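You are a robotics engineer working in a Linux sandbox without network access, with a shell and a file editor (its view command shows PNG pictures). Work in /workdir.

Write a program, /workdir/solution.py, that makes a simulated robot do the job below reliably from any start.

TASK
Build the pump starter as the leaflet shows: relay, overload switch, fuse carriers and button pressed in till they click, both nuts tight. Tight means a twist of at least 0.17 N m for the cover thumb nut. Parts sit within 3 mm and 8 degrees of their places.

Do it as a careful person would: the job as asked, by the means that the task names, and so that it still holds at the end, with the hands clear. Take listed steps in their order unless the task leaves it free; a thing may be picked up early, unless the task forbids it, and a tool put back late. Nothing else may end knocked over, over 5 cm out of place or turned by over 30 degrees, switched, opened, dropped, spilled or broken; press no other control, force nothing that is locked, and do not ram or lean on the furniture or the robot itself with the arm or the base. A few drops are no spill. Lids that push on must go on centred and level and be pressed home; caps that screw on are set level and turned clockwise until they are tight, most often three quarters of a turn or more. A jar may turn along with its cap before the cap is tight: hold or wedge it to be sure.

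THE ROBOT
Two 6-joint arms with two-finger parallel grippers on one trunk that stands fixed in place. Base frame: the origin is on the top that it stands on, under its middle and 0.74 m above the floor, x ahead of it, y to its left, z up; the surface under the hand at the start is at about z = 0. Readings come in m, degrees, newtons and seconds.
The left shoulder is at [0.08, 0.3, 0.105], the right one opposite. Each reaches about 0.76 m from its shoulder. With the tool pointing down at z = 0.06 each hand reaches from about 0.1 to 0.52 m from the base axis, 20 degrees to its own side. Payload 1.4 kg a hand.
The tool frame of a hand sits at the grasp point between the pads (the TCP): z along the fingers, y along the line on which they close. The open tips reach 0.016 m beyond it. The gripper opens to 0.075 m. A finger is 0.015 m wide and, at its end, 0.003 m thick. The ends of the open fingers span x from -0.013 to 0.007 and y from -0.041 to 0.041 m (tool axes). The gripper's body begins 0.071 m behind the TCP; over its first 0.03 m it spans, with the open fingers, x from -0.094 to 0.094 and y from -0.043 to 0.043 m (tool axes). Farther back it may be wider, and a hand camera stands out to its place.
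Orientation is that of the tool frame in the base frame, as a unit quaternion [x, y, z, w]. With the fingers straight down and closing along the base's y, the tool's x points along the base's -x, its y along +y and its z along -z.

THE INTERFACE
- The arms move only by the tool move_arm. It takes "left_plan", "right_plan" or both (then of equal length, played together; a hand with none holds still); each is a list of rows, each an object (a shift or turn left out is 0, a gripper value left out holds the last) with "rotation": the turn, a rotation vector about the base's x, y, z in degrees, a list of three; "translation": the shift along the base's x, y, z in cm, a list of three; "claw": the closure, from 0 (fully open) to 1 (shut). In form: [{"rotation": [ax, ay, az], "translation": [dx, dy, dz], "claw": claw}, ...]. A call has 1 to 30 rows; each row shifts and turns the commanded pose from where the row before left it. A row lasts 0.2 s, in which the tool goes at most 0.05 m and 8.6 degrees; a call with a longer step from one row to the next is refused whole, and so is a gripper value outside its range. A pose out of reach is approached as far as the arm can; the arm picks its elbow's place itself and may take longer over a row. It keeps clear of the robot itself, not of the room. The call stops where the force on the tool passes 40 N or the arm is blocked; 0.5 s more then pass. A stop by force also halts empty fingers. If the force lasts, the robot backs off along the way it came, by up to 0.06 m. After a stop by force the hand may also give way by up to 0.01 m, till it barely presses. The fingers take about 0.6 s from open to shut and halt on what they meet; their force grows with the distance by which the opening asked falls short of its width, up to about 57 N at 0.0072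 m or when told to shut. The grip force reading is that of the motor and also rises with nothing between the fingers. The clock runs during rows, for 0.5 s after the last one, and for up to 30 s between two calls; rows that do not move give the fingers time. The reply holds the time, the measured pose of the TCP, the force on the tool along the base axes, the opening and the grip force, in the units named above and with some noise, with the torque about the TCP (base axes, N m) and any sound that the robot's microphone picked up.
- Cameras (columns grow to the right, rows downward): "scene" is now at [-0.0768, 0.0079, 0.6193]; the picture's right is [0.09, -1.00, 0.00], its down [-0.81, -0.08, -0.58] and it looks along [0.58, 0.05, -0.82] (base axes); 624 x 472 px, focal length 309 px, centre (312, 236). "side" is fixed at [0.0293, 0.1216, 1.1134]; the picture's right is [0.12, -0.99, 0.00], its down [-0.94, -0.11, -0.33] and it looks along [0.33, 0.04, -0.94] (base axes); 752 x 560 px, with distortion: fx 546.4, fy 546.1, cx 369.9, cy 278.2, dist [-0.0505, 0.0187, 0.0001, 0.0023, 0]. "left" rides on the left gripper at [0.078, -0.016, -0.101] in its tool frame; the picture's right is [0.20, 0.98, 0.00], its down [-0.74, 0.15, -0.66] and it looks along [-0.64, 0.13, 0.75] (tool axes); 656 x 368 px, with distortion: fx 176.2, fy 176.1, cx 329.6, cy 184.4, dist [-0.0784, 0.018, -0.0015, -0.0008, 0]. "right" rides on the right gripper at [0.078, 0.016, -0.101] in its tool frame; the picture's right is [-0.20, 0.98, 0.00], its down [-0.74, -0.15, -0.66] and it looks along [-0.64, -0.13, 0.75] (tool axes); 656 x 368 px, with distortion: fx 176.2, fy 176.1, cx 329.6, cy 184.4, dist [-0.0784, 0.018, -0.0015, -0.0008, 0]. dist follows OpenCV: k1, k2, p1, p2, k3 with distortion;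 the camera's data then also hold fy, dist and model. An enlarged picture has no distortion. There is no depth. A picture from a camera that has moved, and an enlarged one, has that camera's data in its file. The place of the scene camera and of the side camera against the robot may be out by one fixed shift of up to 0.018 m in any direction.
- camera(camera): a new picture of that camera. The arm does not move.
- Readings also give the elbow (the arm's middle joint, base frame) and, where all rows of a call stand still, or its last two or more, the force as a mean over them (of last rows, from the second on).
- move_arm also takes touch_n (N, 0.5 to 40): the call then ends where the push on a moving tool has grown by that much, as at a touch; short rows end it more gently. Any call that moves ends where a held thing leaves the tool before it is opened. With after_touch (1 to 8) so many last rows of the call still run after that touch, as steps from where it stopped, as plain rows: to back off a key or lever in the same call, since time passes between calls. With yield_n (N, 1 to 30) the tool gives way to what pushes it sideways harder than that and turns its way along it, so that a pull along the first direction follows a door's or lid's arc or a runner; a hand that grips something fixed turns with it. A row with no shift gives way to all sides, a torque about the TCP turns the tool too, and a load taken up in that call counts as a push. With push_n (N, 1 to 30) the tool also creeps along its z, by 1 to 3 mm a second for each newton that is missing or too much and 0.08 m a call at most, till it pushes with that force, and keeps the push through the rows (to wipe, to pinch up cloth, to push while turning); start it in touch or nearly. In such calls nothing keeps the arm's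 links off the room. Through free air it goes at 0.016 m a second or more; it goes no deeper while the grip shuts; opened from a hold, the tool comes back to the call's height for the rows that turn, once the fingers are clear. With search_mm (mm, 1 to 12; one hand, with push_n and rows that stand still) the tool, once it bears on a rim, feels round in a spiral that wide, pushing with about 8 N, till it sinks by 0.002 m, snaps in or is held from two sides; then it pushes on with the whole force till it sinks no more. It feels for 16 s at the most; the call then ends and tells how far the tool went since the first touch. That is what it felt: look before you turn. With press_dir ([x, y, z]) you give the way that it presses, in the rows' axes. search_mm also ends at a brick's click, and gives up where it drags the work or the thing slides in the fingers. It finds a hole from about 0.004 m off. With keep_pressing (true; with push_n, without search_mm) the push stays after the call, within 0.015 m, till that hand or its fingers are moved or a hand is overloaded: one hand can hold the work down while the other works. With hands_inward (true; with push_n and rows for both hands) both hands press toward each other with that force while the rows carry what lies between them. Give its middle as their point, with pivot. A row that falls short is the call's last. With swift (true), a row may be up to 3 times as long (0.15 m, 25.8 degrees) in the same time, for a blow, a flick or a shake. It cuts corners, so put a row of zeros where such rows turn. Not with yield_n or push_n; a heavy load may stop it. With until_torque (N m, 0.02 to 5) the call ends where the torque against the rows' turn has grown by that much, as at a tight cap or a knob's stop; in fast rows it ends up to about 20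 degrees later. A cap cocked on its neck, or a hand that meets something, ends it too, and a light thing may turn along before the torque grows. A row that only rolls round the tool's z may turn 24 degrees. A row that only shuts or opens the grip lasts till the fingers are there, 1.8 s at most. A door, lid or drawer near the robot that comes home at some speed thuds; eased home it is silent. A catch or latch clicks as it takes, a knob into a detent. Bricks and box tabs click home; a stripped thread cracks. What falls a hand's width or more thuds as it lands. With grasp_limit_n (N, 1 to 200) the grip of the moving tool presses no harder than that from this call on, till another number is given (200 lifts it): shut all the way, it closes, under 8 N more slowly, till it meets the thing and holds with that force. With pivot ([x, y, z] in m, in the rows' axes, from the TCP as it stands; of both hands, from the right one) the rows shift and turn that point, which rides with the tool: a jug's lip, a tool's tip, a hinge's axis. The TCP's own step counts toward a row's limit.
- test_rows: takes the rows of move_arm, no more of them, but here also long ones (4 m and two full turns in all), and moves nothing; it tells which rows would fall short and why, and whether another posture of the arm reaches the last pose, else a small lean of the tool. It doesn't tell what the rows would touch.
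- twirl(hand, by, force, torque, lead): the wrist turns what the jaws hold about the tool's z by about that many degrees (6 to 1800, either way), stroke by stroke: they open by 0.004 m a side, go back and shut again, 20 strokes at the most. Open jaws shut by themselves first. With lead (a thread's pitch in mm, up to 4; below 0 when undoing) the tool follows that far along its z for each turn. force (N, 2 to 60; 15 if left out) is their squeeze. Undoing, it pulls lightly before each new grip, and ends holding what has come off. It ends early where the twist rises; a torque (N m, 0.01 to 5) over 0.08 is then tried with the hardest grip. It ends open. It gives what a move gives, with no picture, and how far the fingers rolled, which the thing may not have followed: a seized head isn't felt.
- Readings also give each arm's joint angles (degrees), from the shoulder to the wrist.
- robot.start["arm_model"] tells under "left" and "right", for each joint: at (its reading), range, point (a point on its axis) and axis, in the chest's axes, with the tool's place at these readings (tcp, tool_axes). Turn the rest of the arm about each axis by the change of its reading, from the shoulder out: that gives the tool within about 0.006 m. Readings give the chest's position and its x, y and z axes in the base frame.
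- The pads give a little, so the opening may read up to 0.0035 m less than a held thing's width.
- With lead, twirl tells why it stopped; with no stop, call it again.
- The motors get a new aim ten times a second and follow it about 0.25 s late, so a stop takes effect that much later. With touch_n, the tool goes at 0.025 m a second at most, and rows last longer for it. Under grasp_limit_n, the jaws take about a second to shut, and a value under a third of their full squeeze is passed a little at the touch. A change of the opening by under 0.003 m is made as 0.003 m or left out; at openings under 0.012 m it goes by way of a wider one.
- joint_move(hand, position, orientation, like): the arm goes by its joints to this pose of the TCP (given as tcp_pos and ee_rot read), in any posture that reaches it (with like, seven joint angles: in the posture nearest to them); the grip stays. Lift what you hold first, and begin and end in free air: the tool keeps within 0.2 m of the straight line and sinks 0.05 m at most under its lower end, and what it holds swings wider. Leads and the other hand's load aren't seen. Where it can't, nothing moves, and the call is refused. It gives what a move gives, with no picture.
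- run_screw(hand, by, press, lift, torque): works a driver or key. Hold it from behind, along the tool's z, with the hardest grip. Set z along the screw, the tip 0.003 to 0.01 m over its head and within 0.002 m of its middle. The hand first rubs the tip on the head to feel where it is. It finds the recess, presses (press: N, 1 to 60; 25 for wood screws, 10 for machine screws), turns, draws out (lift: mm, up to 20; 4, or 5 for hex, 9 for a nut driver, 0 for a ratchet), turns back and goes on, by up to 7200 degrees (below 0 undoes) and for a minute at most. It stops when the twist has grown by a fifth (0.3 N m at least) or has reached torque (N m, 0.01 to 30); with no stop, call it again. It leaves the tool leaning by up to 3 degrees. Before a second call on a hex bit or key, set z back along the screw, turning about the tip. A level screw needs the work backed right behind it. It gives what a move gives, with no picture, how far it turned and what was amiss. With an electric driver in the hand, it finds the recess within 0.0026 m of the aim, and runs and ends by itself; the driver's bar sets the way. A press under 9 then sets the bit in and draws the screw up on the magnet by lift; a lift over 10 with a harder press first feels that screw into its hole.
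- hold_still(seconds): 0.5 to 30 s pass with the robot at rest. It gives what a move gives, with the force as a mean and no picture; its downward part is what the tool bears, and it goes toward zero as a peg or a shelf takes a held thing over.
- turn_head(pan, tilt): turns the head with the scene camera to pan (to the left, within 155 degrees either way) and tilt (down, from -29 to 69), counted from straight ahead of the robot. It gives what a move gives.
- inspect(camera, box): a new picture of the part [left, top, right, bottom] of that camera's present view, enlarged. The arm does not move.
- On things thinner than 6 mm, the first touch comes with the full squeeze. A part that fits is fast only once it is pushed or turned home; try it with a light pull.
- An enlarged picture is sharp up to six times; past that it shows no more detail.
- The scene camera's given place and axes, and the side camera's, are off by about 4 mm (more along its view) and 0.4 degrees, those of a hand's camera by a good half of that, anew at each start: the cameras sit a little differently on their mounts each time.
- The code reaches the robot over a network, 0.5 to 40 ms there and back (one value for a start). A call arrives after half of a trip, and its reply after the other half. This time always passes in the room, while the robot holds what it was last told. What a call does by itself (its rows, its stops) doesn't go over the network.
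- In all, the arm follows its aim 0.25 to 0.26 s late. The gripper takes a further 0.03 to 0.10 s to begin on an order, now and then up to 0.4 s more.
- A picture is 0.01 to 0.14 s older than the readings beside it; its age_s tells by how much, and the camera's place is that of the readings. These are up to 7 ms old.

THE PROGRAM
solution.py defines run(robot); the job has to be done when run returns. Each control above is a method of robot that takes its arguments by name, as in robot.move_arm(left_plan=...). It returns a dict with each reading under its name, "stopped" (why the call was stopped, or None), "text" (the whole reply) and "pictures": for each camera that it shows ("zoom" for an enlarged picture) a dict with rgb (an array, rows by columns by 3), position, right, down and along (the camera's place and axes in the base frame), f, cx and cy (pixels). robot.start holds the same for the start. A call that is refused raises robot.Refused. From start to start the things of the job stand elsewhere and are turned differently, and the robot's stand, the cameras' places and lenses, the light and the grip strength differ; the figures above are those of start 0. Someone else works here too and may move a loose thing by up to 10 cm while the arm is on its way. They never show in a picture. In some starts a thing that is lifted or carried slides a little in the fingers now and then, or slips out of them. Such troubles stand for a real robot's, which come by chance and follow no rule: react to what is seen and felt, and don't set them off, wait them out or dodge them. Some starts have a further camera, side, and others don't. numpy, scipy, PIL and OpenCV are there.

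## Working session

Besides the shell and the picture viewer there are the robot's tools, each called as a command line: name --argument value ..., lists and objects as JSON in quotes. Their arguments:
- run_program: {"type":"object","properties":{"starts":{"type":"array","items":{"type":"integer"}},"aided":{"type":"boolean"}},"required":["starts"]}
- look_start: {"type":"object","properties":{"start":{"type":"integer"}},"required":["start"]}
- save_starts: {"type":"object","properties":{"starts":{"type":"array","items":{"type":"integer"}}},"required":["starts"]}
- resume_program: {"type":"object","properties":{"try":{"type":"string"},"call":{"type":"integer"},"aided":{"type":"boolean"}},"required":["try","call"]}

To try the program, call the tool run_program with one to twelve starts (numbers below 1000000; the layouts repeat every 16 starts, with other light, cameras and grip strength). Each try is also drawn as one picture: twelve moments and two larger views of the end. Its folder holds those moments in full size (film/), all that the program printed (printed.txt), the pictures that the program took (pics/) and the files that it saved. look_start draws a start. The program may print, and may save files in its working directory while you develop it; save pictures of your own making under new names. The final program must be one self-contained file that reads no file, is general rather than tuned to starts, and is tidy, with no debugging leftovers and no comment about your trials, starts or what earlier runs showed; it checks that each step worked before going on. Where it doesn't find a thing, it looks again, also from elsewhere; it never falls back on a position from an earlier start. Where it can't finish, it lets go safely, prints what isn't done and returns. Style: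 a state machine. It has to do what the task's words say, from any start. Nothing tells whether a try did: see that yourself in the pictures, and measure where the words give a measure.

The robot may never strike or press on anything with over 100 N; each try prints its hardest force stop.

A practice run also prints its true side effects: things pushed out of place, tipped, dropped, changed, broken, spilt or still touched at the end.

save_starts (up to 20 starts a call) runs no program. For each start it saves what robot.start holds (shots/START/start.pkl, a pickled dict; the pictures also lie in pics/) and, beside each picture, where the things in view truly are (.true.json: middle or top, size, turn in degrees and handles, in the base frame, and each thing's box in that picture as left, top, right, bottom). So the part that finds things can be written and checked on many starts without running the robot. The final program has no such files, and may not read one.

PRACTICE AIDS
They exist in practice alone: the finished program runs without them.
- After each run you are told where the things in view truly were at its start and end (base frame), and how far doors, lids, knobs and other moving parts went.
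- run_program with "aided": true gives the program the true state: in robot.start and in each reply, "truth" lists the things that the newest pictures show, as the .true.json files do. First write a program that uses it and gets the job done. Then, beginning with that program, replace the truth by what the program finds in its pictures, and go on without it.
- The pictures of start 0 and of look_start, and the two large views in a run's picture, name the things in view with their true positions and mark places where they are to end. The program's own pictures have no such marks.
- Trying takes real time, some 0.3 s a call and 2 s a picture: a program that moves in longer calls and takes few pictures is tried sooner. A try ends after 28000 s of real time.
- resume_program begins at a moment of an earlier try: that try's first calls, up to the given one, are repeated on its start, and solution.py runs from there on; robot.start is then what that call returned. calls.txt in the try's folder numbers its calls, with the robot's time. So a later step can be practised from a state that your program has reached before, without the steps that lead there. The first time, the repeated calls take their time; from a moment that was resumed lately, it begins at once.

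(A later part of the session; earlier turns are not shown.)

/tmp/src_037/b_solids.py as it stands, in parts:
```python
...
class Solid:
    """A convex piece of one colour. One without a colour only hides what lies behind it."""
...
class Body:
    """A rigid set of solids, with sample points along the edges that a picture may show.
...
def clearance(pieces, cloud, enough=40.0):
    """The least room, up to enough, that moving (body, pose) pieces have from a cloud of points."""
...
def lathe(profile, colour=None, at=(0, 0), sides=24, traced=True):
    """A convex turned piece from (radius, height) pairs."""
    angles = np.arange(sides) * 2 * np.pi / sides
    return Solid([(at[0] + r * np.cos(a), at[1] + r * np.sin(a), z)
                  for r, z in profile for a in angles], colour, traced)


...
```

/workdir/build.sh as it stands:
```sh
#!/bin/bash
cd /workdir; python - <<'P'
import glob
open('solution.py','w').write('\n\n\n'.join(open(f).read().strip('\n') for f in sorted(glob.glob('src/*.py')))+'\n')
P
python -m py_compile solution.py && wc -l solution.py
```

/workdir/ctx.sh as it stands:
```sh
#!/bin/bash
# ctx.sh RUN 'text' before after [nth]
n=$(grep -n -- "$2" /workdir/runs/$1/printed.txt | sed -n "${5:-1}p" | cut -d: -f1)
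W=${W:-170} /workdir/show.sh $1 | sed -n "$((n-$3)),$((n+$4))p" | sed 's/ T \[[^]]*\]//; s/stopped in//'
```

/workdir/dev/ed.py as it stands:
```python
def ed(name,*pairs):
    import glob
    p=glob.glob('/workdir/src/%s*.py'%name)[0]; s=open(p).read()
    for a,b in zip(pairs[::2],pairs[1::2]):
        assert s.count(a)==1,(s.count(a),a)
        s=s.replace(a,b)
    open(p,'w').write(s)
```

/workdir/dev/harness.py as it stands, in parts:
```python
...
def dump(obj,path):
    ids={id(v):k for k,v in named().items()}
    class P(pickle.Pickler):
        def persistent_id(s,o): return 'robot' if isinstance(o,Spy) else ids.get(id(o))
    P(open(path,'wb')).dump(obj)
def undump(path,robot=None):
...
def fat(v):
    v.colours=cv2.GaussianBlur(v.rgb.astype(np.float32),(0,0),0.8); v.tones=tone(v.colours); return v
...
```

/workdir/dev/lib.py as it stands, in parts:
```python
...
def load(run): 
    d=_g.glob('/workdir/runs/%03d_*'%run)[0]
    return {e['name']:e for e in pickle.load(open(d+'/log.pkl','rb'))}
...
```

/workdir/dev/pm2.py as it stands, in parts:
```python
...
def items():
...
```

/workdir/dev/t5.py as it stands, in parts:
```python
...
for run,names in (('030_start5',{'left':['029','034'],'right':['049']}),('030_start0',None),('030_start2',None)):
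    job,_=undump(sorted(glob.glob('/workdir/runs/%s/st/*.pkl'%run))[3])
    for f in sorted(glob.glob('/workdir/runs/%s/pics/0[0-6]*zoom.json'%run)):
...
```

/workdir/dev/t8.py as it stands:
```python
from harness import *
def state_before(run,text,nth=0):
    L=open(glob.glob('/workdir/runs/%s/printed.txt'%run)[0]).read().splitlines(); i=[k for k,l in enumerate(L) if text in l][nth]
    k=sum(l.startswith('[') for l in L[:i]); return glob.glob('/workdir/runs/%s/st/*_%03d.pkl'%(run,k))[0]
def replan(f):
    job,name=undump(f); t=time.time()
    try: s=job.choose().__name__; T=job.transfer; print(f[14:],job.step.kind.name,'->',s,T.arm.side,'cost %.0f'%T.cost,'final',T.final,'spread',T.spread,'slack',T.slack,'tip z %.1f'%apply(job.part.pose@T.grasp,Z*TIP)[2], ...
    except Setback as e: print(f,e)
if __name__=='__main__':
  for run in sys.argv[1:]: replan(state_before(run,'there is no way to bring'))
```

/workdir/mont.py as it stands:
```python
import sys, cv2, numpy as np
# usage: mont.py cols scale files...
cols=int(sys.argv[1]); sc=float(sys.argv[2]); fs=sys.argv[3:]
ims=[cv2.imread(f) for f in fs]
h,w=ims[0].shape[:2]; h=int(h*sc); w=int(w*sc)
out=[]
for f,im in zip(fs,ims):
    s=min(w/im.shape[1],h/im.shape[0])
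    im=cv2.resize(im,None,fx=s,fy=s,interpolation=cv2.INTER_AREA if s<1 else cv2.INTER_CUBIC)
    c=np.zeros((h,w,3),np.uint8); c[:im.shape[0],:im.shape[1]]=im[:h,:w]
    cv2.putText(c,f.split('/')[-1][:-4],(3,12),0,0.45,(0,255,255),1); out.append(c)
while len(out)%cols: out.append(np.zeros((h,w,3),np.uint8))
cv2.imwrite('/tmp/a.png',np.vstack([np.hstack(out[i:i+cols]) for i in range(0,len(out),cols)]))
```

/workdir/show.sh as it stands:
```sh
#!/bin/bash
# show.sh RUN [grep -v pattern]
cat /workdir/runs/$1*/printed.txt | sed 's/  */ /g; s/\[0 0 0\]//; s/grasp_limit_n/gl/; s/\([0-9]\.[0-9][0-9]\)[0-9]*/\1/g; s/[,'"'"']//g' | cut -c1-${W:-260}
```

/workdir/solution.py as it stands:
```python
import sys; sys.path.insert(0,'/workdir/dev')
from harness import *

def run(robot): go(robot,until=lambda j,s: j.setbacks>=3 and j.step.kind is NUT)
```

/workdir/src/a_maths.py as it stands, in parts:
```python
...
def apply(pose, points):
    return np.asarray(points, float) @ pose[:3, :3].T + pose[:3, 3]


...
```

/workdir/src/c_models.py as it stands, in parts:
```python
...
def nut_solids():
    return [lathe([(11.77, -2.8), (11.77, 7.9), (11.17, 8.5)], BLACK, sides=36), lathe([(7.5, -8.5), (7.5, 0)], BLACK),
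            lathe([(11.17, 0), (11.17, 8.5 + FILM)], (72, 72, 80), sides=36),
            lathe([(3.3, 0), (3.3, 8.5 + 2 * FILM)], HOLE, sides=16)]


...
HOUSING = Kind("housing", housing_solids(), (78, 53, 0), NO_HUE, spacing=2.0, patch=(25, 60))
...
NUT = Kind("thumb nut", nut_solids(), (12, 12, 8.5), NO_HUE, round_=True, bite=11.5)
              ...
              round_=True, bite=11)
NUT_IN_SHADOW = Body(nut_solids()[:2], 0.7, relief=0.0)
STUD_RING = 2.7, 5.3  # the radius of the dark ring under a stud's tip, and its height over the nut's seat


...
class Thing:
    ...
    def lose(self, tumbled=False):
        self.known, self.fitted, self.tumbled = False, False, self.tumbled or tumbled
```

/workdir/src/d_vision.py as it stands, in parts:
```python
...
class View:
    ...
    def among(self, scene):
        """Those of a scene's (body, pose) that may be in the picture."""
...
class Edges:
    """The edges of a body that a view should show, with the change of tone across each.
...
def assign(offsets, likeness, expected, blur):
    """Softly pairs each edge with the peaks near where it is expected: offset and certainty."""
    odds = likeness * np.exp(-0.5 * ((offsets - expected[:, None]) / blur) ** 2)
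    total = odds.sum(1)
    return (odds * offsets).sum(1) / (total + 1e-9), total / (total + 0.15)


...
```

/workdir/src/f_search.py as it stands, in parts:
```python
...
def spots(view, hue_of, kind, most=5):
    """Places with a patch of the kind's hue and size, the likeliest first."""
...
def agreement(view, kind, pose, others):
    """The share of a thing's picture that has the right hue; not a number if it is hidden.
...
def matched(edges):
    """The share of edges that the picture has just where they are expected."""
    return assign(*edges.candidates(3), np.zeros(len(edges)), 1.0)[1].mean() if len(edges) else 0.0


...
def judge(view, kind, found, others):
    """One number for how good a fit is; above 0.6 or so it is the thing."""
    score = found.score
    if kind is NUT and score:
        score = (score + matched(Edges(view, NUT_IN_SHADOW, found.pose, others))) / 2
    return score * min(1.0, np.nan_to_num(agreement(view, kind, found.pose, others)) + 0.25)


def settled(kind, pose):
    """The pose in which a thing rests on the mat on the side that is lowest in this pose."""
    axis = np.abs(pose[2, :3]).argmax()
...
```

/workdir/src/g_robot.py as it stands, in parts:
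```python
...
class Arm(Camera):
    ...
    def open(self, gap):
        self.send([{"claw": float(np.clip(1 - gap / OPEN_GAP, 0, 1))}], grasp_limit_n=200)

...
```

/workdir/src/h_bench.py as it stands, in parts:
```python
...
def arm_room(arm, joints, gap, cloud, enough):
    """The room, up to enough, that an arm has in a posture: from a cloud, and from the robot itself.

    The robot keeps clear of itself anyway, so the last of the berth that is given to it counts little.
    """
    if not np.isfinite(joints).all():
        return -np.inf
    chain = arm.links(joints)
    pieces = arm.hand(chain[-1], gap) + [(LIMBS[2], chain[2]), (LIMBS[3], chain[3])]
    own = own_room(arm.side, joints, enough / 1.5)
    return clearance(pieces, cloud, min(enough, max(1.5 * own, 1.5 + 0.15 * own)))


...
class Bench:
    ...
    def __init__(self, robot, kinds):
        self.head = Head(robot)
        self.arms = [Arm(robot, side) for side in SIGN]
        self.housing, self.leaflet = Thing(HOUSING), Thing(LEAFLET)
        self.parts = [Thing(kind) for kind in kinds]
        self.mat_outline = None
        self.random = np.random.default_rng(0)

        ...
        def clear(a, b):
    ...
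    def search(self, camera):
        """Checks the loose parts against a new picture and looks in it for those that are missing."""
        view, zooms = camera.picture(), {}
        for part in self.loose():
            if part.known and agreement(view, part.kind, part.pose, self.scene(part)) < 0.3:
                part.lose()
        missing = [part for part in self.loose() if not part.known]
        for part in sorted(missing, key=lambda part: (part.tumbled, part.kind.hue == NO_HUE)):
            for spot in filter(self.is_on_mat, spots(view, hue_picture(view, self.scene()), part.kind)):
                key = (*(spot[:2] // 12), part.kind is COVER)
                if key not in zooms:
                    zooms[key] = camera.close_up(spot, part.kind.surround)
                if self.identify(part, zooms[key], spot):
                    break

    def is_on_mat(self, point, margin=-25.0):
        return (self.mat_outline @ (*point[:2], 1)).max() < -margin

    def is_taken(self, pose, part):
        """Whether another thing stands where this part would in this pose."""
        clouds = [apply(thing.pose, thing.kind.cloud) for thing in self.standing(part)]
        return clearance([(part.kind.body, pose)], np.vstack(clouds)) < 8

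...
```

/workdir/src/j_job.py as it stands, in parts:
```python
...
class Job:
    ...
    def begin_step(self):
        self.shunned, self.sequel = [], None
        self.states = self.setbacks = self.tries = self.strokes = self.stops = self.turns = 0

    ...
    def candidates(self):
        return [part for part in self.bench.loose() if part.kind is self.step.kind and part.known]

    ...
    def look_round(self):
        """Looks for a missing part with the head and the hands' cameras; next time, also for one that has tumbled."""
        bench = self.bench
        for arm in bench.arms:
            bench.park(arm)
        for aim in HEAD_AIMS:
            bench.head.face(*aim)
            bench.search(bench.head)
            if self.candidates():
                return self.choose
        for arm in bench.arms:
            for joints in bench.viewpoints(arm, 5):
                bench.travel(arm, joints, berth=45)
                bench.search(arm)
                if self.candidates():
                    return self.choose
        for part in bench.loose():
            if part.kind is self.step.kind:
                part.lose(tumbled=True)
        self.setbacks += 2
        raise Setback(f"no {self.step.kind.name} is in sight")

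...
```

```bash
cd /workdir/dev; export OMP_NUM_THREADS=1 OPENBLAS_NUM_THREADS=1; cat > t20.py <<'P'
from harness import *
import glob
NUT_TOP=Body([lathe([(11.77, 7.0), (11.77, 7.9), (11.17, 8.5)], BLACK, sides=36)]+nut_solids()[2:],0.7,relief=0.0)
def others_of(d):
    return d['others']+[(k.body,p) for k,p in d['things'] if not(k is NUT and norm(p[:3,3]-d['pose'][:3,3])<25)]+[(STAND,np.eye(4))]
rows=[]
fs=sorted(glob.glob('/workdir/runs/04[0-5]*/fits/*thumb.pkl')+glob.glob('/workdir/runs/037*/fits/*thumb.pkl'))
for f in fs:
    d=undump(f)
    if d['pose'][2,3]>20 or any(a[3] is NUT for a in d['arms']): continue
    v=fat(d['view']); o=v.among(others_of(d)); p=d['pose']
    e=Edges(v,NUT.outline,p,o)
    if len(e)<12: continue
    m=assign(*e.candidates(3),np.zeros(len(e)),1.0)[1]
    loc=apply(inv(p),e.points); top=loc[:,2]>7.5; hole=top&(norm(loc[:,:2],axis=1)<5); rim=top&~hole&(norm(loc[:,:2],axis=1)>11.3)
    rows.append((f[14:].replace('/fits/',' ')[:-10],d['merit'],m.mean(),matched(Edges(v,NUT_IN_SHADOW,p,o)),agreement(v,NUT,p,o),m[top].mean() if top.any() else -1,m[hole].mean() if hole.any() else -1,p[2,2]))
pickle.dump(rows,open('/tmp/rows.pkl','wb'))
print(len(rows))
for r in sorted(rows,key=lambda r:r[1]):
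    if r[1]<0.63: print(r[0],' '.join('%.2f'%x for x in r[1:]))
a=np.array([r[1:] for r in rows]); g=a[a[:,0]>=0.63]; print(np.percentile(g,[0,5,50],axis=0).round(2))
P
time python t20.py
```

```text
290
037_start42 0257_4 0.00 0.55 0.66 nan 0.55 -1.00 1.00
045_start134 0781_2 0.00 0.06 0.06 nan 0.06 -1.00 -1.00
043_start122 0770_2 0.00 0.02 0.00 0.00 0.02 0.00 -0.00
045_start134 0689_5 0.01 0.01 0.01 0.60 0.00 -1.00 -1.00
045_start134 0671_4 0.01 0.01 0.02 0.57 0.00 -1.00 -1.00
045_start134 0623_2 0.01 0.02 0.00 1.00 0.02 0.00 0.00
045_start134 0723_7 0.02 0.02 0.02 0.71 0.00 -1.00 -1.00
045_start134 0705_6 0.02 0.02 0.03 0.56 0.01 -1.00 -1.00
045_start134 0651_3 0.03 0.06 0.00 1.00 0.06 0.00 -0.00
041_start63 0534_7 0.12 0.47 0.47 nan -1.00 -1.00 1.00
045_start134 0763_1 0.15 0.62 0.62 nan 0.71 -1.00 -1.00
037_start32 0496_6 0.17 0.82 0.53 nan 0.80 -1.00 1.00
041_start58 0264_0 0.19 0.71 0.84 nan 0.68 -1.00 1.00
040_start62 0056_4 0.19 0.77 0.79 nan 0.77 -1.00 1.00
043_start111 0764_6 0.25 0.26 0.30 0.90 0.20 0.19 0.00
043_start111 0800_4 0.27 0.27 0.30 0.92 0.22 0.18 0.00
043_start111 0782_0 0.28 0.27 0.32 0.91 0.20 0.14 0.00
043_start122 0759_9 0.30 0.30 0.34 0.88 0.25 0.22 0.00
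041_start56 0952_4 0.31 0.24 0.39 0.96 0.16 0.13 -0.02
041_start56 0665_0 0.36 0.38 0.35 0.80 0.48 -1.00 -0.00
043_start116 0724_2 0.39 0.41 0.40 0.95 0.36 -1.00 -1.00
043_start116 0726_3 0.39 0.42 0.42 0.95 0.35 -1.00 -1.00
041_start56 1004_6 0.39 0.40 0.40 0.89 0.36 -1.00 -0.01
043_start116 0690_2 0.40 0.42 0.41 0.93 0.34 -1.00 0.01
041_start56 0762_2 0.48 0.47 0.49 0.90 0.48 -1.00 -0.00
045_start134 0743_9 0.49 0.57 0.43 0.98 0.65 0.82 1.00
045_start134 0745_0 0.49 0.58 0.44 0.99 0.67 0.83 1.00
042_start105 0811_5 0.51 0.50 0.53 0.90 0.50 -1.00 -0.00
045_start134 0597_1 0.52 0.53 0.54 1.00 0.58 0.89 1.00
045_start134 0595_0 0.52 0.56 0.52 0.99 0.62 0.88 1.00
043_start112 0579_3 0.52 0.62 0.45 0.97 0.75 0.86 1.00
045_start134 0407_6 0.53 0.52 0.58 0.99 0.53 0.90 1.00
043_start122 0768_1 0.53 0.40 0.69 0.98 0.35 0.38 0.02
040_start64 0469_3 0.53 0.64 0.42 1.00 0.63 0.27 1.00
045_start134 0321_4 0.54 0.77 0.33 0.99 0.87 0.94 1.00
043_start111 0791_2 0.54 0.43 0.69 0.98 0.39 0.39 0.01
041_start56 0337_3 0.54 0.82 0.27 1.00 0.93 0.96 1.00
043_start111 0755_4 0.54 0.42 0.69 0.98 0.38 0.38 0.02
042_start65 0393_6 0.55 0.62 0.52 0.97 0.73 0.73 1.00
043_start111 0773_8 0.55 0.42 0.69 0.99 0.38 0.40 0.02
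045_start128 0595_2 0.55 0.65 0.49 0.99 0.75 0.89 1.00
043_start112 0549_2 0.55 0.51 0.61 0.92 0.47 0.15 1.00
041_start56 0321_1 0.55 0.80 0.31 1.00 0.91 0.96 1.00
037_start44 0513_1 0.56 0.62 0.54 0.98 0.67 0.80 1.00
042_start105 0831_0 0.56 0.41 0.72 0.99 0.39 0.45 1.00
043_start112 0532_4 0.56 0.57 0.58 1.00 0.53 0.02 1.00
043_start111 0809_6 0.57 0.46 0.71 0.99 0.42 0.45 0.02
043_start112 0581_4 0.58 0.65 0.54 0.98 0.75 0.86 1.00
042_start56 0322_1 0.58 0.82 0.35 1.00 0.92 0.96 1.00
042_start61 0759_1 0.58 0.45 0.75 0.99 0.37 0.36 0.02
043_start116 0696_4 0.59 0.41 0.79 0.97 0.31 0.17 0.02
042_start56 0662_2 0.59 0.33 0.86 0.99 0.14 0.82 0.01
042_start107 0678_6 0.59 0.71 0.49 1.00 0.73 0.07 1.00
037_start40 0335_3 0.59 0.77 0.42 0.99 0.91 0.96 1.00
040_start64 0577_7 0.59 0.66 0.56 0.99 0.73 0.84 1.00
042_start105 0817_7 0.59 0.38 0.82 1.00 0.26 0.50 -0.00
040_start61 0712_6 0.59 0.45 0.76 0.99 0.36 0.29 0.02
043_start112 0502_4 0.60 0.78 0.42 1.00 0.81 0.96 1.00
042_start105 0813_6 0.60 0.35 0.87 0.98 0.16 0.81 0.01
043_start116 0692_3 0.61 0.39 0.85 0.95 0.21 0.86 0.01
043_start122 0806_9 0.61 0.35 0.87 0.99 0.19 0.60 0.00
042_start65 0573_0 0.61 0.68 0.58 0.98 0.74 0.93 1.00
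041_start65 0379_8 0.62 0.76 0.50 0.99 0.84 0.96 1.00
037_start42 0320_2 0.62 0.55 0.73 0.96 0.53 0.90 1.00
042_start56 0339_3 0.62 0.80 0.46 0.99 0.92 -1.00 1.00
043_start112 0539_5 0.62 0.63 0.64 0.96 0.58 0.00 1.00
043_start112 0575_2 0.63 0.68 0.60 0.98 0.76 0.89 1.00
042_start56 0680_7 0.63 0.49 0.81 0.99 0.37 0.58 0.02
[[ 0.63  0.45  0.47  0.85  0.33 -1.   -1.  ]
 [ 0.65  0.61  0.58  0.94  0.56 -1.   -0.  ]
 [ 0.75  0.79  0.77  0.99  0.79  0.92  1.  ]]
real	0m8.385s
user	0m5.829s
sys	0m0.912s
```

```bash
cd /workdir/dev; export OMP_NUM_THREADS=1 OPENBLAS_NUM_THREADS=1; python - <<'P'
from harness import *
import glob
for f in sorted(glob.glob('/workdir/runs/045_start134/st/0[67]*.pkl')):
    job,name=undump(f)
    if name=='approach':
        p=job.part.pose; print(f[-12:],p[:3,3].round(),round(p[2,2],1),'stand',round(clearance([(NUT.body,p)],STAND_CLOUD),1),'house',round(clearance([(NUT.body,p)],apply(job.bench.housing.pose,HOUSING.cloud)),1))
P
cd ..; sed -n 100,122p src/c_models.py; sed -n 1,30p src/b_solids.py; grep -n "40 N\|force" runs/044_start128/calls.txt | head; awk 'NR>640 && NR<700' runs/044_start128/calls.txt | cut -c1-100 | tr '\n' ';'
```

```text
0617_175.pkl [21. 44. 12.] 0.0 stand -3.3 house 40.0
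0645_179.pkl [21. 44. 12.] 0.0 stand -3.3 house 40.0
0665_183.pkl [38. 36.  9.] -1.0 stand -3.4 house 40.0
0683_187.pkl [38. 36.  9.] -1.0 stand -3.4 house 40.0
0699_191.pkl [38. 36.  8.] -1.0 stand -3.4 house 40.0
0717_195.pkl [38. 36.  8.] -1.0 stand -3.4 house 40.0
0727_197.pkl [-39. -57.  12.] 0.0 stand 6.8 house 40.0
0736_199.pkl [165. 145.   8.] 1.0 stand 40.0 house 28.0
0757_203.pkl [38. 36.  8.] -1.0 stand -3.4 house 40.0
0775_207.pkl [38. 36.  8.] -1.0 stand -3.4 house 40.0
0785_209.pkl [-48.  29.   9.] -1.0 stand -4.3 house 40.0
0788_212.pkl [-48.  29.   9.] -1.0 stand -4.3 house 40.0
        self.outline = Body(solids, 0.7 * spacing, relief=0.0)
        self.mark = marked and Body([Solid(solids[0].points, solids[0].colour, traced=False), *solids[1:]], relief=0.0)
        self.hue, self.round, self.marked, self.bite, self.squeeze = hue, round_, marked, bite, squeeze
        self.radius = norm(self.body.points, axis=1).max()
        self.surround = 1.3 * self.radius + 20
        self.cloud = self.body.cloud(2.5 * spacing + 0.5)
        self.patch = patch or (min(half) * 1.3, np.median(half))
        self.handle = handle or (half, 0.0)
        self.rests = [shift(z=half[2])]
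        if self.radius < 50:
            self.rests += [shift(z=half[0]) @ ry(90), shift(z=half[2]) @ rx(180)]
            self.rests += [] if round_ else [shift(z=half[1]) @ rx(90)]
        self.laid_out = self.rests[lying]


HOUSING = Kind("housing", housing_solids(), (78, 53, 0), NO_HUE, spacing=2.0, patch=(25, 60))
LEAFLET = Kind("leaflet", leaflet_solids(), (210, 0, 0), NO_HUE, spacing=6.0)
TERMINAL = Kind("terminal block", terminal_solids(), (27, 8, 11), ORANGE_HUE, marked=True, bite=10.5)
RELAY = Kind("relay", [case((11, 14, 19), BLUE), label(7, 10, 19)], (11, 14, 19), BLUE_HUE,
             marked=True, lying=True)
OVERLOAD = Kind("overload switch", [case((9, 16, 17), YELLOW),
                                    lathe([(4.4, 17 - FILM), (4.4, 21.7), (4, 22.1)], BLACK, sides=16)],
                (9, 16, 17), YELLOW_HUE, marked=True, lying=True)
# --------------------------------------------------------------------------------------------
# Models: bodies made of convex solids
# --------------------------------------------------------------------------------------------


class Solid:
    """A convex piece of one colour. One without a colour only hides what lies behind it."""

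    def __init__(self, points, colour=None, traced=True):
        self.points = np.asarray(points, float)
        self.colour = None if colour is None else np.array(colour, float)
        hull = ConvexHull(self.points)
        _, first, face = np.unique(hull.equations.round(4) + 0.0, axis=0,
                                   return_index=True, return_inverse=True)
        self.planes, self.triangles = hull.equations[first], self.points[hull.simplices]
        self.edges = []
        if traced and colour is not None:
            for i, neighbours in enumerate(hull.neighbors):
                for k, j in enumerate(neighbours):
                    if i < j and face[i] != face[j]:
                        self.edges.append((*np.delete(hull.simplices[i], k), face[i], face[j]))

    def distance(self, points):
        """A lower bound of each point's distance from the solid; negative inside."""
        return (points @ self.planes[:, :3].T + self.planes[:, 3]).max(1)

    def entry(self, origin, rays):
        """How far along each ray the solid begins (infinity for a miss), and the face there."""
        slope = rays @ self.planes[:, :3].T
        slope[np.abs(slope) < 1e-12] = 1e-12
641 1374.8 s move_arm;642 1374.8 s camera;643 1374.8 s inspect;644 1375.7 s inspect;645 1375.8 s camera;646 1376.0 s inspect;647 1377.3 s inspect;648 1378.3 s inspect;649 1379.0 s inspect;650 1379.9 s inspect;651 1388.0 s move_arm;652 1391.6 s move_arm;653 1391.6 s camera;654 1391.7 s inspect;655 1422.4 s move_arm;656 1422.5 s camera;657 1422.7 s camera;658 1422.8 s inspect;659 1453.6 s move_arm;660 1461.8 s move_arm;661 1465.3 s move_arm;662 1465.3 s camera;663 1465.3 s inspect;664 1466.2 s inspect;665 1466.2 s camera;666 1466.4 s inspect;667 1467.7 s inspect;668 1468.6 s inspect;669 1469.5 s inspect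;670 1477.0 s move_arm;671 1480.5 s move_arm;672 1480.5 s camera;673 1480.7 s inspect;674 1511.4 s move_arm;675 1511.4 s camera;676 1511.6 s camera;677 1511.8 s inspect;678 1542.5 s move_arm;679 1549.7 s move_arm;680 1553.3 s move_arm;681 1554.0 s move_arm;682 1555.3 s move_arm;683 1555.3 s camera;684 1586.0 s move_arm;685 1586.0 s camera;686 1586.2 s inspect;687 1587.1 s inspect;688 1587.9 s inspect;689 1588.7 s inspect;690 1589.8 s inspect;691 1597.6 s move_arm;692 1600.5 s move_arm;693 1600.5 s camera;694 1600.7 s inspect;695 1631.4 s move_arm;696 1638.3 s move_arm;697 1641.8 s move_arm;698 1641.8 s camera;699 1641.9 s inspect;
```

```bash
cd /workdir/runs/044_start128; python - <<'P'
import glob,json,os,numpy as np
fs=sorted(glob.glob('pics/*left.json'),key=lambda f:int(os.path.basename(f).split('_')[0]))[-14:]
for f in fs:
    d=json.load(open(f)); print(f,np.round(np.array(d['position'])*1000),np.round(d['along'],2))
P
ls pics | tail -2; python /workdir/mont.py 3 0.8 film/08* film/09* film/10*
```

```text
pics/727_left.json [-71. 451. 276.] [-0.59  0.4  -0.7 ]
pics/735_left.json [171.  43. 181.] [-0.95 -0.07 -0.3 ]
pics/737_left.json [171.  42. 182.] [-0.95 -0.07 -0.3 ]
pics/751_left.json [168.  42. 146.] [-0.95 -0.08 -0.3 ]
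pics/754_left.json [168.  42. 146.] [-0.95 -0.08 -0.3 ]
pics/766_left.json [-71. 450. 262.] [-0.58  0.41 -0.71]
pics/772_left.json [167.  45. 145.] [-0.95 -0.1  -0.3 ]
pics/775_left.json [167.  45. 145.] [-0.95 -0.1  -0.3 ]
pics/786_left.json [-69. 450. 264.] [-0.58  0.4  -0.71]
pics/792_left.json [168.  46. 147.] [-0.95 -0.1  -0.31]
pics/795_left.json [168.  46. 147.] [-0.95 -0.1  -0.31]
pics/807_left.json [-72. 451. 274.] [-0.59  0.4  -0.7 ]
pics/813_left.json [169.  45. 142.] [-0.96 -0.09 -0.28]
pics/816_left.json [169.  45. 142.] [-0.96 -0.09 -0.28]
825_zoom.json
825_zoom.png
```

View /tmp/a.png

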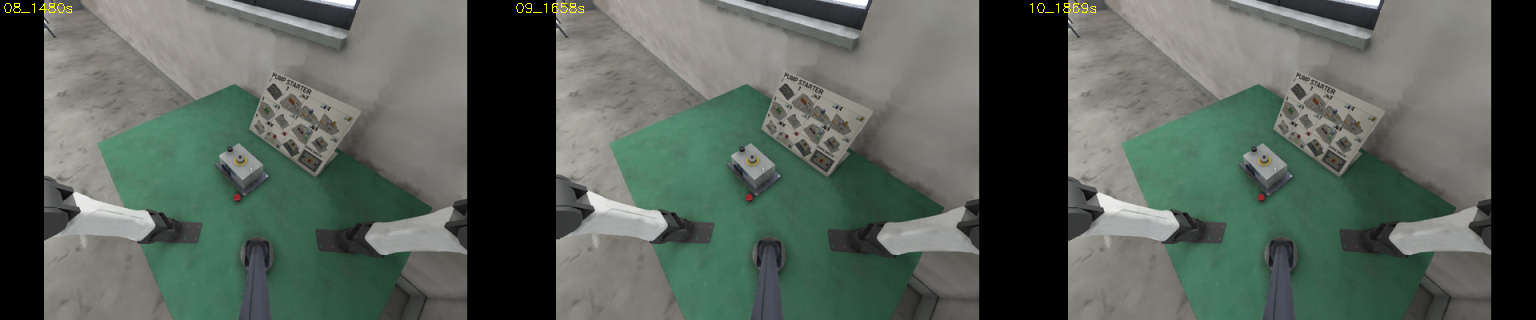

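```bash
cd /workdir/dev; cat ed.py; export OMP_NUM_THREADS=1 OPENBLAS_NUM_THREADS=1; python - <<'P'
from ed import ed
ed('c_','''NUT_IN_SHADOW = Body(nut_solids()[:2], 0.7, relief=0.0)
''','''NUT_IN_SHADOW = Body(nut_solids()[:2], 0.7, relief=0.0)
NUT_BORE = Body([Solid(solid.points, solid.colour, traced=False) for solid in nut_solids()[:3]] + nut_solids()[3:], 0.7)
''')
ed('f_','''    """One number for how good a fit is; above 0.6 or so it is the thing."""
    score = found.score
    if kind is NUT and score:
        score = (score + matched(Edges(view, NUT_IN_SHADOW, found.pose, others))) / 2
''','''    """One number for how good a fit is; above 0.6 or so it is the thing.

    A nut's top may be as dark as its side, and its side may mirror the mat.
    """
    score = found.score
    if kind is NUT and score:
        shape, bore = (matched(Edges(view, body, found.pose, others)) for body in (NUT_IN_SHADOW, NUT_BORE))
        score = max((score + shape) / 2, (score + shape + bore) / 3)
''')
ed('h_','''    return clearance(pieces, cloud, min(enough, max(1.5 * own, 1.5 + 0.15 * own)))''',
'''    return clearance(pieces, cloud, min(enough, max(1.5 * own, 1.5 + 0.15 * own), 2 * own + 12))''',
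'''    The robot keeps clear of itself anyway, so the last of the berth that is given to it counts little.
''','''    The robot itself is given a wide berth, of which the outer half counts little.
''',
'''        self.mat_outline = None
''','''        self.mat_outline, self.blanks = None, []
''',
'''            for spot in filter(self.is_on_mat, spots(''','''            for spot in filter(self.is_worth_a_look, spots(''',
'''    def is_taken(self, pose, part):''','''    def is_worth_a_look(self, spot):
        """Whether a spot is on the mat, apart from the robot, and hasn't twice been found blank."""
        return (self.is_on_mat(spot) and norm(STAND_CLOUD - spot, axis=1).min() > 25
                and sum(norm((blank - spot)[:2]) < 18 for blank in self.blanks) < 2)

    def is_taken(self, pose, part):''',
'''                part.lose()
                self.search(arm)
''','''                part.lose()
                self.blanks.append(spot)
                self.search(arm)
''')
ed('j_','''        self.shunned, self.sequel = [], None
''','''        self.shunned, self.sequel, self.bench.blanks = [], None, []
''','''        self.setbacks += 2
''','''        bench.blanks.clear()
        self.setbacks += 2
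''')
P
cat > t21.py <<'P'
from harness import *
import glob
def others_of(d):
    return d['others']+[(k.body,p) for k,p in d['things'] if not(k is d['kind'] and norm(p[:3,3]-d['pose'][:3,3])<25)]+[(STAND,np.eye(4))]
fs=sorted(glob.glob('/workdir/runs/04[0-5]*/fits/*thumb.pkl')+glob.glob('/workdir/runs/037*/fits/*thumb.pkl'))
for f in fs:
    d=undump(f)
    if d['pose'][2,3]>20 or any(a[3] is NUT for a in d['arms']) or d['merit']>0.6: continue
    v=fat(d['view']); o=v.among(others_of(d)); p=d['pose']
    m=judge(v,NUT,Fit(p,matched(Edges(v,NUT.outline,p,o))),o)
    print(f[14:].replace('/fits/',' ').replace('start','')[:-10],'%.2f>%.2f'%(d['merit'],m),'%.0f'%p[2,2],end=' | ')
P
python t21.py; grep -n "class Thing" -A25 ../src/*.py | cut -d- -f3- | head -40
```

```text
def ed(name,*pairs):
    import glob
    p=glob.glob('/workdir/src/%s*.py'%name)[0]; s=open(p).read()
    for a,b in zip(pairs[::2],pairs[1::2]):
        assert s.count(a)==1,(s.count(a),a)
        s=s.replace(a,b)
    open(p,'w').write(s)
037_32 0496_6 0.17>0.17 1 | 037_40 0335_3 0.59>0.71 1 | 037_42 0257_4 0.00>0.15 1 | 037_42 0261_6 0.00>0.00 1 | 037_42 0313_0 0.00>0.00 1 | 037_44 0513_1 0.56>0.64 1 | 040_61 0712_6 0.59>0.61 0 | 040_62 0056_4 0.19>0.20 1 | 040_63 0480_5 0.00>0.00 1 | 040_64 0469_3 0.53>0.53 1 | 040_64 0577_7 0.59>0.68 1 | 041_56 0321_1 0.55>0.69 1 | 041_56 0337_3 0.54>0.68 1 | 041_56 0665_0 0.36>0.37 -0 | 041_56 0762_2 0.48>0.48 -0 | 041_56 0952_4 0.31>0.32 -0 | 041_56 1004_6 0.39>0.40 -0 | 041_58 0264_0 0.19>0.19 1 | 041_58 0268_2 0.00>0.00 1 | 041_63 0172_6 0.00>0.00 1 | 041_63 0534_7 0.12>0.12 1 | 042_105 0811_5 0.51>0.52 -0 | 042_105 0817_7 0.59>0.60 -0 | 042_105 0831_0 0.56>0.56 1 | 042_107 0678_6 0.59>0.60 1 | 042_56 0322_1 0.58>0.71 1 | 042_56 0662_2 0.59>0.68 0 | 042_61 0759_1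 0.58>0.60 0 | 042_65 0393_6 0.55>0.61 1 | 043_111 0157_2 0.00>0.00 1 | 043_111 0755_4 0.54>0.55 0 | 043_111 0764_6 0.25>0.28 0 | 043_111 0773_8 0.55>0.56 0 | 043_111 0782_0 0.28>0.30 0 | 043_111 0791_2 0.54>0.56 0 | 043_111 0800_4 0.27>0.29 0 | 043_111 0809_6 0.57>0.58 0 | 043_112 0502_4 0.60>0.72 1 | 043_112 0532_4 0.56>0.57 1 | 043_112 0549_2 0.55>0.56 1 | 043_112 0579_3 0.52>0.64 1 | 043_112 0581_4 0.58>0.68 1 | 043_116 0690_2 0.40>0.42 0 | 043_116 0696_4 0.59>0.60 0 | 043_116 0724_2 0.39>0.40 -1 | 043_116 0726_3 0.39>0.42 -1 | 043_122 0759_9 0.30>0.32 0 | 043_122 0768_1 0.53>0.54 0 | 043_122 0770_2 0.00>0.00 -0 | 045_128 0595_2 0.55>0.67 1 | 045_134 0321_4 0.54>0.68 1 | 045_134 0407_6 0.53>0.66 1 | 045_134 0595_0 0.52>0.64 1 | 045_134 0597_1 0.52>0.64 1 | 045_134 0623_2 0.01>0.01 0 | 045_134 0651_3 0.03>0.03 -0 | 045_134 0671_4 0.01>0.01 -1 | 045_134 0689_5 0.01>0.01 -1 | 045_134 0705_6 0.02>0.02 -1 | 045_134 0723_7 0.02>0.02 -1 | 045_134 0743_9 0.49>0.60 1 | 045_134 0745_0 0.49>0.60 1 | 045_134 0763_1 0.15>0.15 -1 | 045_134 0781_2 0.00>0.01 -1 | ../src/c_models.py:162:class Thing:
    """One thing on the bench. Its pose is where it was last seen; known says that this still holds.

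    belief is how much speaks for that pose having its top at the right end. tumbled says that it
    may have fallen onto another side since it was last measured from close by.
    """

    def __init__(self, kind):
        self.kind, self.pose, self.known, self.fitted, self.belief = kind, None, False, False, 0.0
        self.tumbled = False

    def place(self, pose):
        self.pose, self.known = pose, True

    def lose(self, tumbled=False):
        self.known, self.fitted, self.tumbled = False, False, self.tumbled or tumbled
```

```bash
cd /workdir; python - <<'P'
import glob,re,collections,numpy as np
D=collections.defaultdict(list); G=collections.defaultdict(list)
for f in sorted(glob.glob('runs/04[0-5]*/printed.txt')+glob.glob('runs/03[37]*/printed.txt')):
    cur=None; tumb=set(); kind=None
    for l in open(f):
        m=re.match(r'\[(\d+)\] \d+s (\w+) (\w{1,5})',l)
        if m: cur=m[2] if m[2] in('APPROACH','GRIP') else None; kind=m[3]; best=[]
        if 'slipped' in l or 'missed' in l: tumb.add(kind)
        m=re.match(r' +fit (\d+_\d)_(\w+) ([\d.]+)',l)
        if m and cur=='APPROACH' and m[2]==kind and kind not in tumb:
            D[kind].append((float(m[3]),f[5:-12].replace('start','')+'/'+m[1])); cur=None
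        if m and cur=='GRIP' and m[2]==kind:
            if not best: G[kind].append(best)
            best.append((float(m[3]),f[5:-12].replace('start','')+'/'+m[1]))
for k,v in D.items(): v.sort(); print(k,len(v),'med %.2f'%v[len(v)//2][0],v[:6])
print()
for k,v in G.items(): v=sorted(max(b) for b in v); print(k,len(v),'med %.2f'%v[len(v)//2][0],v[:5])
P
```

```text
termi 80 med 0.88 [(0.77, '040_66/0059_3'), (0.8, '037_46/0060_3'), (0.8, '040_62/0056_3'), (0.81, '045_134/0056_3'), (0.82, '033_16/0076_8'), (0.82, '033_20/0060_3')]
relay 155 med 0.92 [(0.48, '041_35/0112_5'), (0.85, '033_23/0151_1'), (0.85, '041_35/0138_0'), (0.86, '033_23/0113_2'), (0.87, '033_25/0092_2'), (0.87, '037_32/0175_7')]
overl 134 med 0.90 [(0.0, '033_21/0127_3'), (0.81, '041_52/0195_8'), (0.82, '042_65/0216_1'), (0.83, '033_20/0181_1'), (0.83, '041_65/0186_7'), (0.83, '043_103/0293_4')]
fuse 260 med 0.92 [(0.24, '037_31/0204_4'), (0.81, '033_25/0235_1'), (0.81, '033_28/0175_4'), (0.81, '040_66/0233_4'), (0.82, '040_60/0177_7'), (0.82, '043_108/0221_4')]
capac 59 med 0.91 [(0.82, '043_103/0479_2'), (0.83, '033_26/0352_3'), (0.84, '042_103/0451_8'), (0.85, '037_46/0360_3'), (0.87, '037_44/0282_9'), (0.88, '037_31/0341_8')]
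gromm 107 med 0.77 [(0.59, '040_65/0396_1'), (0.63, '045_134/0426_0'), (0.65, '037_32/0437_9'), (0.66, '033_16/0392_0'), (0.66, '033_16/0396_1'), (0.66, '033_27/0358_4')]
cover 60 med 0.92 [(0.84, '045_134/0454_8'), (0.88, '033_16/0422_1'), (0.88, '037_44/0370_1'), (0.88, '040_65/0423_4'), (0.88, '042_65/0528_7'), (0.89, '041_67/0413_4')]
thumb 118 med 0.73 [(0.0, '033_16/0563_8'), (0.0, '033_16/0637_9'), (0.0, '033_16/0685_0'), (0.0, '033_16/0759_1'), (0.0, '045_134/0781_2'), (0.01, '045_134/0623_2')]
butto 52 med 0.90 [(0.86, '033_23/0739_5'), (0.86, '041_58/0818_6'), (0.87, '037_44/0625_8'), (0.87, '042_108/0727_6'), (0.87, '043_122/0926_5'), (0.88, '033_21/0717_0')]

termi 105 med 0.86 [(0.74, '040_66/0065_5'), (0.74, '043_103/0086_0'), (0.75, '042_103/0086_0'), (0.76, '033_18/0066_5'), (0.77, '043_115/0064_4')]
relay 164 med 0.90 [(0.22, '033_23/0118_8'), (0.58, '033_23/0144_9'), (0.67, '033_23/0158_4'), (0.71, '033_23/0106_0'), (0.79, '033_19/0095_2')]
overl 157 med 0.86 [(0.73, '033_22/0145_1'), (0.73, '033_24/0161_6'), (0.73, '033_25/0172_3'), (0.73, '040_61/0139_6'), (0.73, '045_134/0153_0')]
fuse 330 med 0.90 [(0.64, '042_105/0319_7'), (0.68, '033_28/0190_0'), (0.69, '042_108/0241_9'), (0.7, '033_25/0272_3'), (0.7, '041_67/0253_6')]
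capac 62 med 0.89 [(0.75, '041_63/0526_0'), (0.79, '033_26/0357_5'), (0.83, '033_20/0326_6'), (0.83, '040_63/0761_5'), (0.83, '041_63/0508_1')]
gromm 198 med 0.95 [(0.64, '041_61/0976_8'), (0.79, '040_61/0470_9'), (0.79, '042_105/0516_7'), (0.83, '042_61/0499_2'), (0.84, '041_61/0914_2')]
cover 62 med 0.92 [(0.18, '041_52/0489_2'), (0.82, '045_134/0460_9'), (0.83, '033_25/0461_8'), (0.84, '033_16/0428_2'), (0.84, '043_102/0497_8')]
thumb 173 med 0.81 [(0.55, '043_112/0549_2'), (0.56, '043_112/0532_4'), (0.57, '040_63/1057_4'), (0.57, '042_107/0687_7'), (0.57, '043_116/0702_5')]
butto 72 med 0.83 [(0.57, '043_110/0887_1'), (0.6, '040_53/0738_8'), (0.66, '043_103/0925_5'), (0.69, '043_112/0898_9'), (0.7, '040_64/0695_7')]
```

```bash
cd /workdir/runs; python /workdir/mont.py 3 0.8 040_start65/fits/0396_1_gromm.jpg 045_start134/fits/0426_0_gromm.jpg 037_start32/fits/0437_9_gromm.jpg; sed -n '/APPROACH grommet/,/PRESENT grommet/p' ../runs/045_start128/printed.txt | head -5 | cut -c1-150; cd ..; ./ctx.sh 045_start128 "fingers missed" 22 3 | cut -c1-170
```

```text
[366] 786s APPROACH grommet left cost 11 final True tilt 12
 #367 l n6 [ 1.7  2.2 53. ]   -> t569 [378.9 105.9 141.9] F [-5.0, 2.6, -2.7] T [0.0, -0.02, 0.01] g33.6/0  
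 #368 l n1 [0 0 0] [0.6266666666666667] {'grasp_limit_n': 200} -> t570 [379.1 105.8 142. ] F [1.68, -1.57, 0.69] T [0.02, 0.01, 0.02] g27.6/0  
 #369 l n22 [124.1  27.8 -84.3]   -> t575 [502.8 134.1  58.3] F [2.0, -1.5, 3.2] T [0.02, 0.07, 0.07] g27.6/0  
      fit 0371_7_gromm 0.82 [-0.32 -0.03  0.81 -0.44 -0.07 -1.28] 
[189] 417s CLICK overload switch [ 0.05 -0.33 2.29 0.06 0.01 -0.08]
 #190 l n30 [ 0. 0. -90.] {touch_n: 16} -> t290 [315.6 43.8 51.2] F [-2.8 3.1 0.4] g17.2/42  row 8 (left hand): the force on the tool changed
 #191 l n30 [ 0. 0. -90.] {touch_n: 24} -> t294 [314.9 43.3 46.7] F [0.1 0.0 1.2] g17.2/41  row 17 (left hand): the force on the tool changed 
[191] 424s RELEASE overload switch [-0.19 0.18 0.8 -1.95 0.09 -0.02]
 #192 l n1  [0.70] {gl: 200} -> t295 [315.2 43.4 46.7] F [1.2 -1.23 0.51] g22.4/0 
[192] 425s CHECK overload switch 
 #193 l n4 [ 2. 1.8 27.5] -> t296 [316.5 44.5 68.7] F [0.0 -1.2 -2.0] g22.4/0 
 fit 0194_0_hous 0.77 [-0.09 0.22 0.09 0.05 0. -0.11] 1719
 fit 0195_1_overl 0.74 [ 0.82 -0.66 0.14 -0.31 -3.15 1.14] 
The overload switch is in place.
[195] 429s CHOOSE fuse carrier 
[195] 435s APPROACH fuse carrier left cost 34 final False tilt 90
 #196 l n6 [ 0.8 1. 53.2] -> t305 [317. 45.2 125.2] F [-4.7 4.9 -4.7] g22.4/0 
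 #197 l n1  [0.38] {gl: 200} -> t306 [316.6 44.9 125.3] F [-1.66 1.3 -1.47] g46.2/0 
 #198 l n17 [-32.2 217.7 -50.5] -> t310 [284.2 264.4 75.2] F [2.6 0.6 1.1] g46.2/0 
 fit 0200_2_fuse 0.94 [-2.05 -0.53 -0.04 -0.16 -0.23 0.1 ] 
[200] 447s GRIP fuse carrier 
 #201 l n2 [ -0.9 -5.7 -30.7] -> t311 [284.1 259.5 46.8] F [3.9 1.7 2.5] g46.2/0 
 #202 l n4 [ -0.6 4.3 -25.2] -> t313 [285.6 261.4 21.4] F [1.1 -1.1 1.9] g46.2/0 
 #203 l n1 [-3. -0.8 1.7] -> t313 [281.9 261.3 20. ] F [5.3 0.7 1.2] g46.2/0 
 #204 l n1 [2.9 0.4 2.6] -> t314 [282.7 261.4 21.9] F [0.4 -0.6 -1.9] g46.2/0 
 #205 l n1  [1.0] {gl: 45.0} -> t316 [283.3 261.6 23.5] F [-1.04 0.55 -0.76] g0.0/44 
Setback: the fingers missed the fuse carrier
[205] 451s RECOVER fuse carrier 
 #206 l n1  [0.53] {gl: 200} -> t317 [283.3 261.9 23.5] F [-1.87 -0.2 -0.39] g35.0/0 
 #207 l n6 [ 0.7 1.1 54.9] -> t318 [283.8 262. 76.8] F [0.6 0.3 -0.8] g35.0/0 
```

View /tmp/a.png

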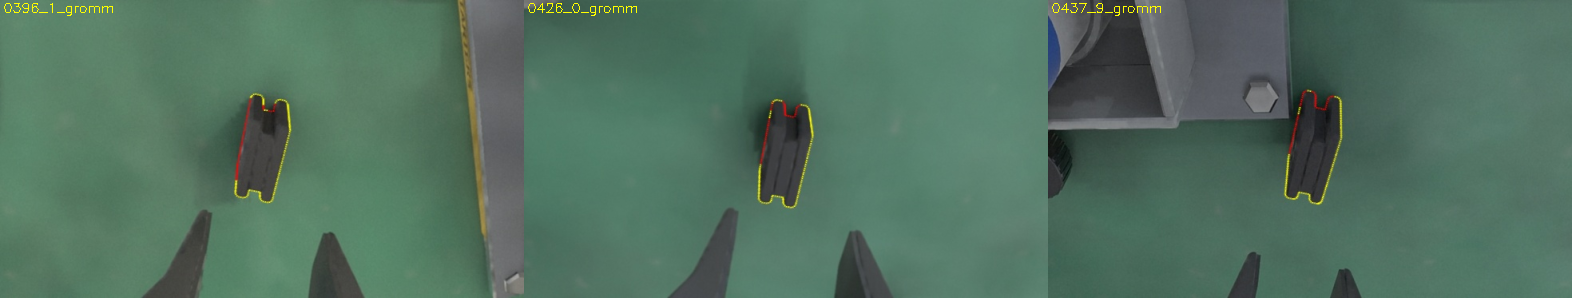

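```bash
cd /workdir/dev; export OMP_NUM_THREADS=1 OPENBLAS_NUM_THREADS=1; python - <<'P'
from ed import ed
ed('h_','''        """Whether a spot is on the mat, apart from the robot, and hasn't twice been found blank."""
        return (self.is_on_mat(spot) and norm(STAND_CLOUD - spot, axis=1).min() > 25
                and sum(norm((blank - spot)[:2]) < 18 for blank in self.blanks) < 2)
''','''        """Whether a spot is on the mat, apart from the stand's foot, and hasn't twice been found blank."""
        blanks = sum(norm((blank - spot)[:2]) < 18 for blank in self.blanks)
        return self.is_on_mat(spot) and norm(spot[:2]) > 85 and blanks < 2
''',
'''SURE, CLEAR = 0.55, 0.72''','''LIKELY, SURE, CLEAR = 0.48, 0.55, 0.72''',
'''        """Measures a loose part and its neighbours from close by, and the hand's height by it."""
''','''        """Measures a loose part and its neighbours from close by, and the hand's height by it.

        A black part's edges are partly lost in its shadow, so less will do where it lies as expected.
        """
''',
'''        if merit < SURE:
            return False
        resting''','''        if merit < (LIKELY if kind in (GROMMET, NUT) and not part.tumbled else SURE):
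            return False
        resting''')
P
python - <<'P'
from t8 import *
import glob
for run in ('045_start134','043_start116'):
  fs=sorted(glob.glob('/workdir/runs/%s/st/*.pkl'%run)); seen=set()
  for f in fs:
    job,name=undump(f)
    if name=='choose' and job.todo and len(job.todo) not in seen and len(job.todo) in (2,5,6,7):
        seen.add(len(job.todo)); replan(f)
P
cd ..; ./build.sh;  awk 'length>120{print FILENAME": "FNR": "length}' solution.py; cp solution.py keep/solution_046.py
```

```text
045_start134/st/0315_088.pkl capacitor -> approach left cost 8 final True spread 16.0 slack 0.0 tip z 37.0 0s
045_start134/st/0366_107.pkl grommet -> approach left cost 8 final True spread 16.0 slack 0.0 tip z 11.1 1s
045_start134/st/0402_120.pkl grommet -> approach left cost 17 final False spread 16.0 slack 0.0 tip z 12.3 1s
045_start134/st/0590_170.pkl thumb nut -> approach left cost 9 final True spread 16.0 slack 0.0 tip z 5.5 1s
043_start116/st/0350_091.pkl capacitor -> approach right cost 8 final True spread 16.0 slack 0.0 tip z 36.3 0s
043_start116/st/0375_101.pkl grommet -> approach right cost 8 final True spread 16.0 slack 0.0 tip z 11.0 2s
043_start116/st/0443_122.pkl grommet -> approach left cost 36 final False spread 16.0 slack 0.0 tip z 5.9 2s
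043_start116/st/0679_186.pkl thumb nut -> approach right cost 22 final False spread 16.0 slack 0.0 tip z 16.3 6s
2427 solution.py
```

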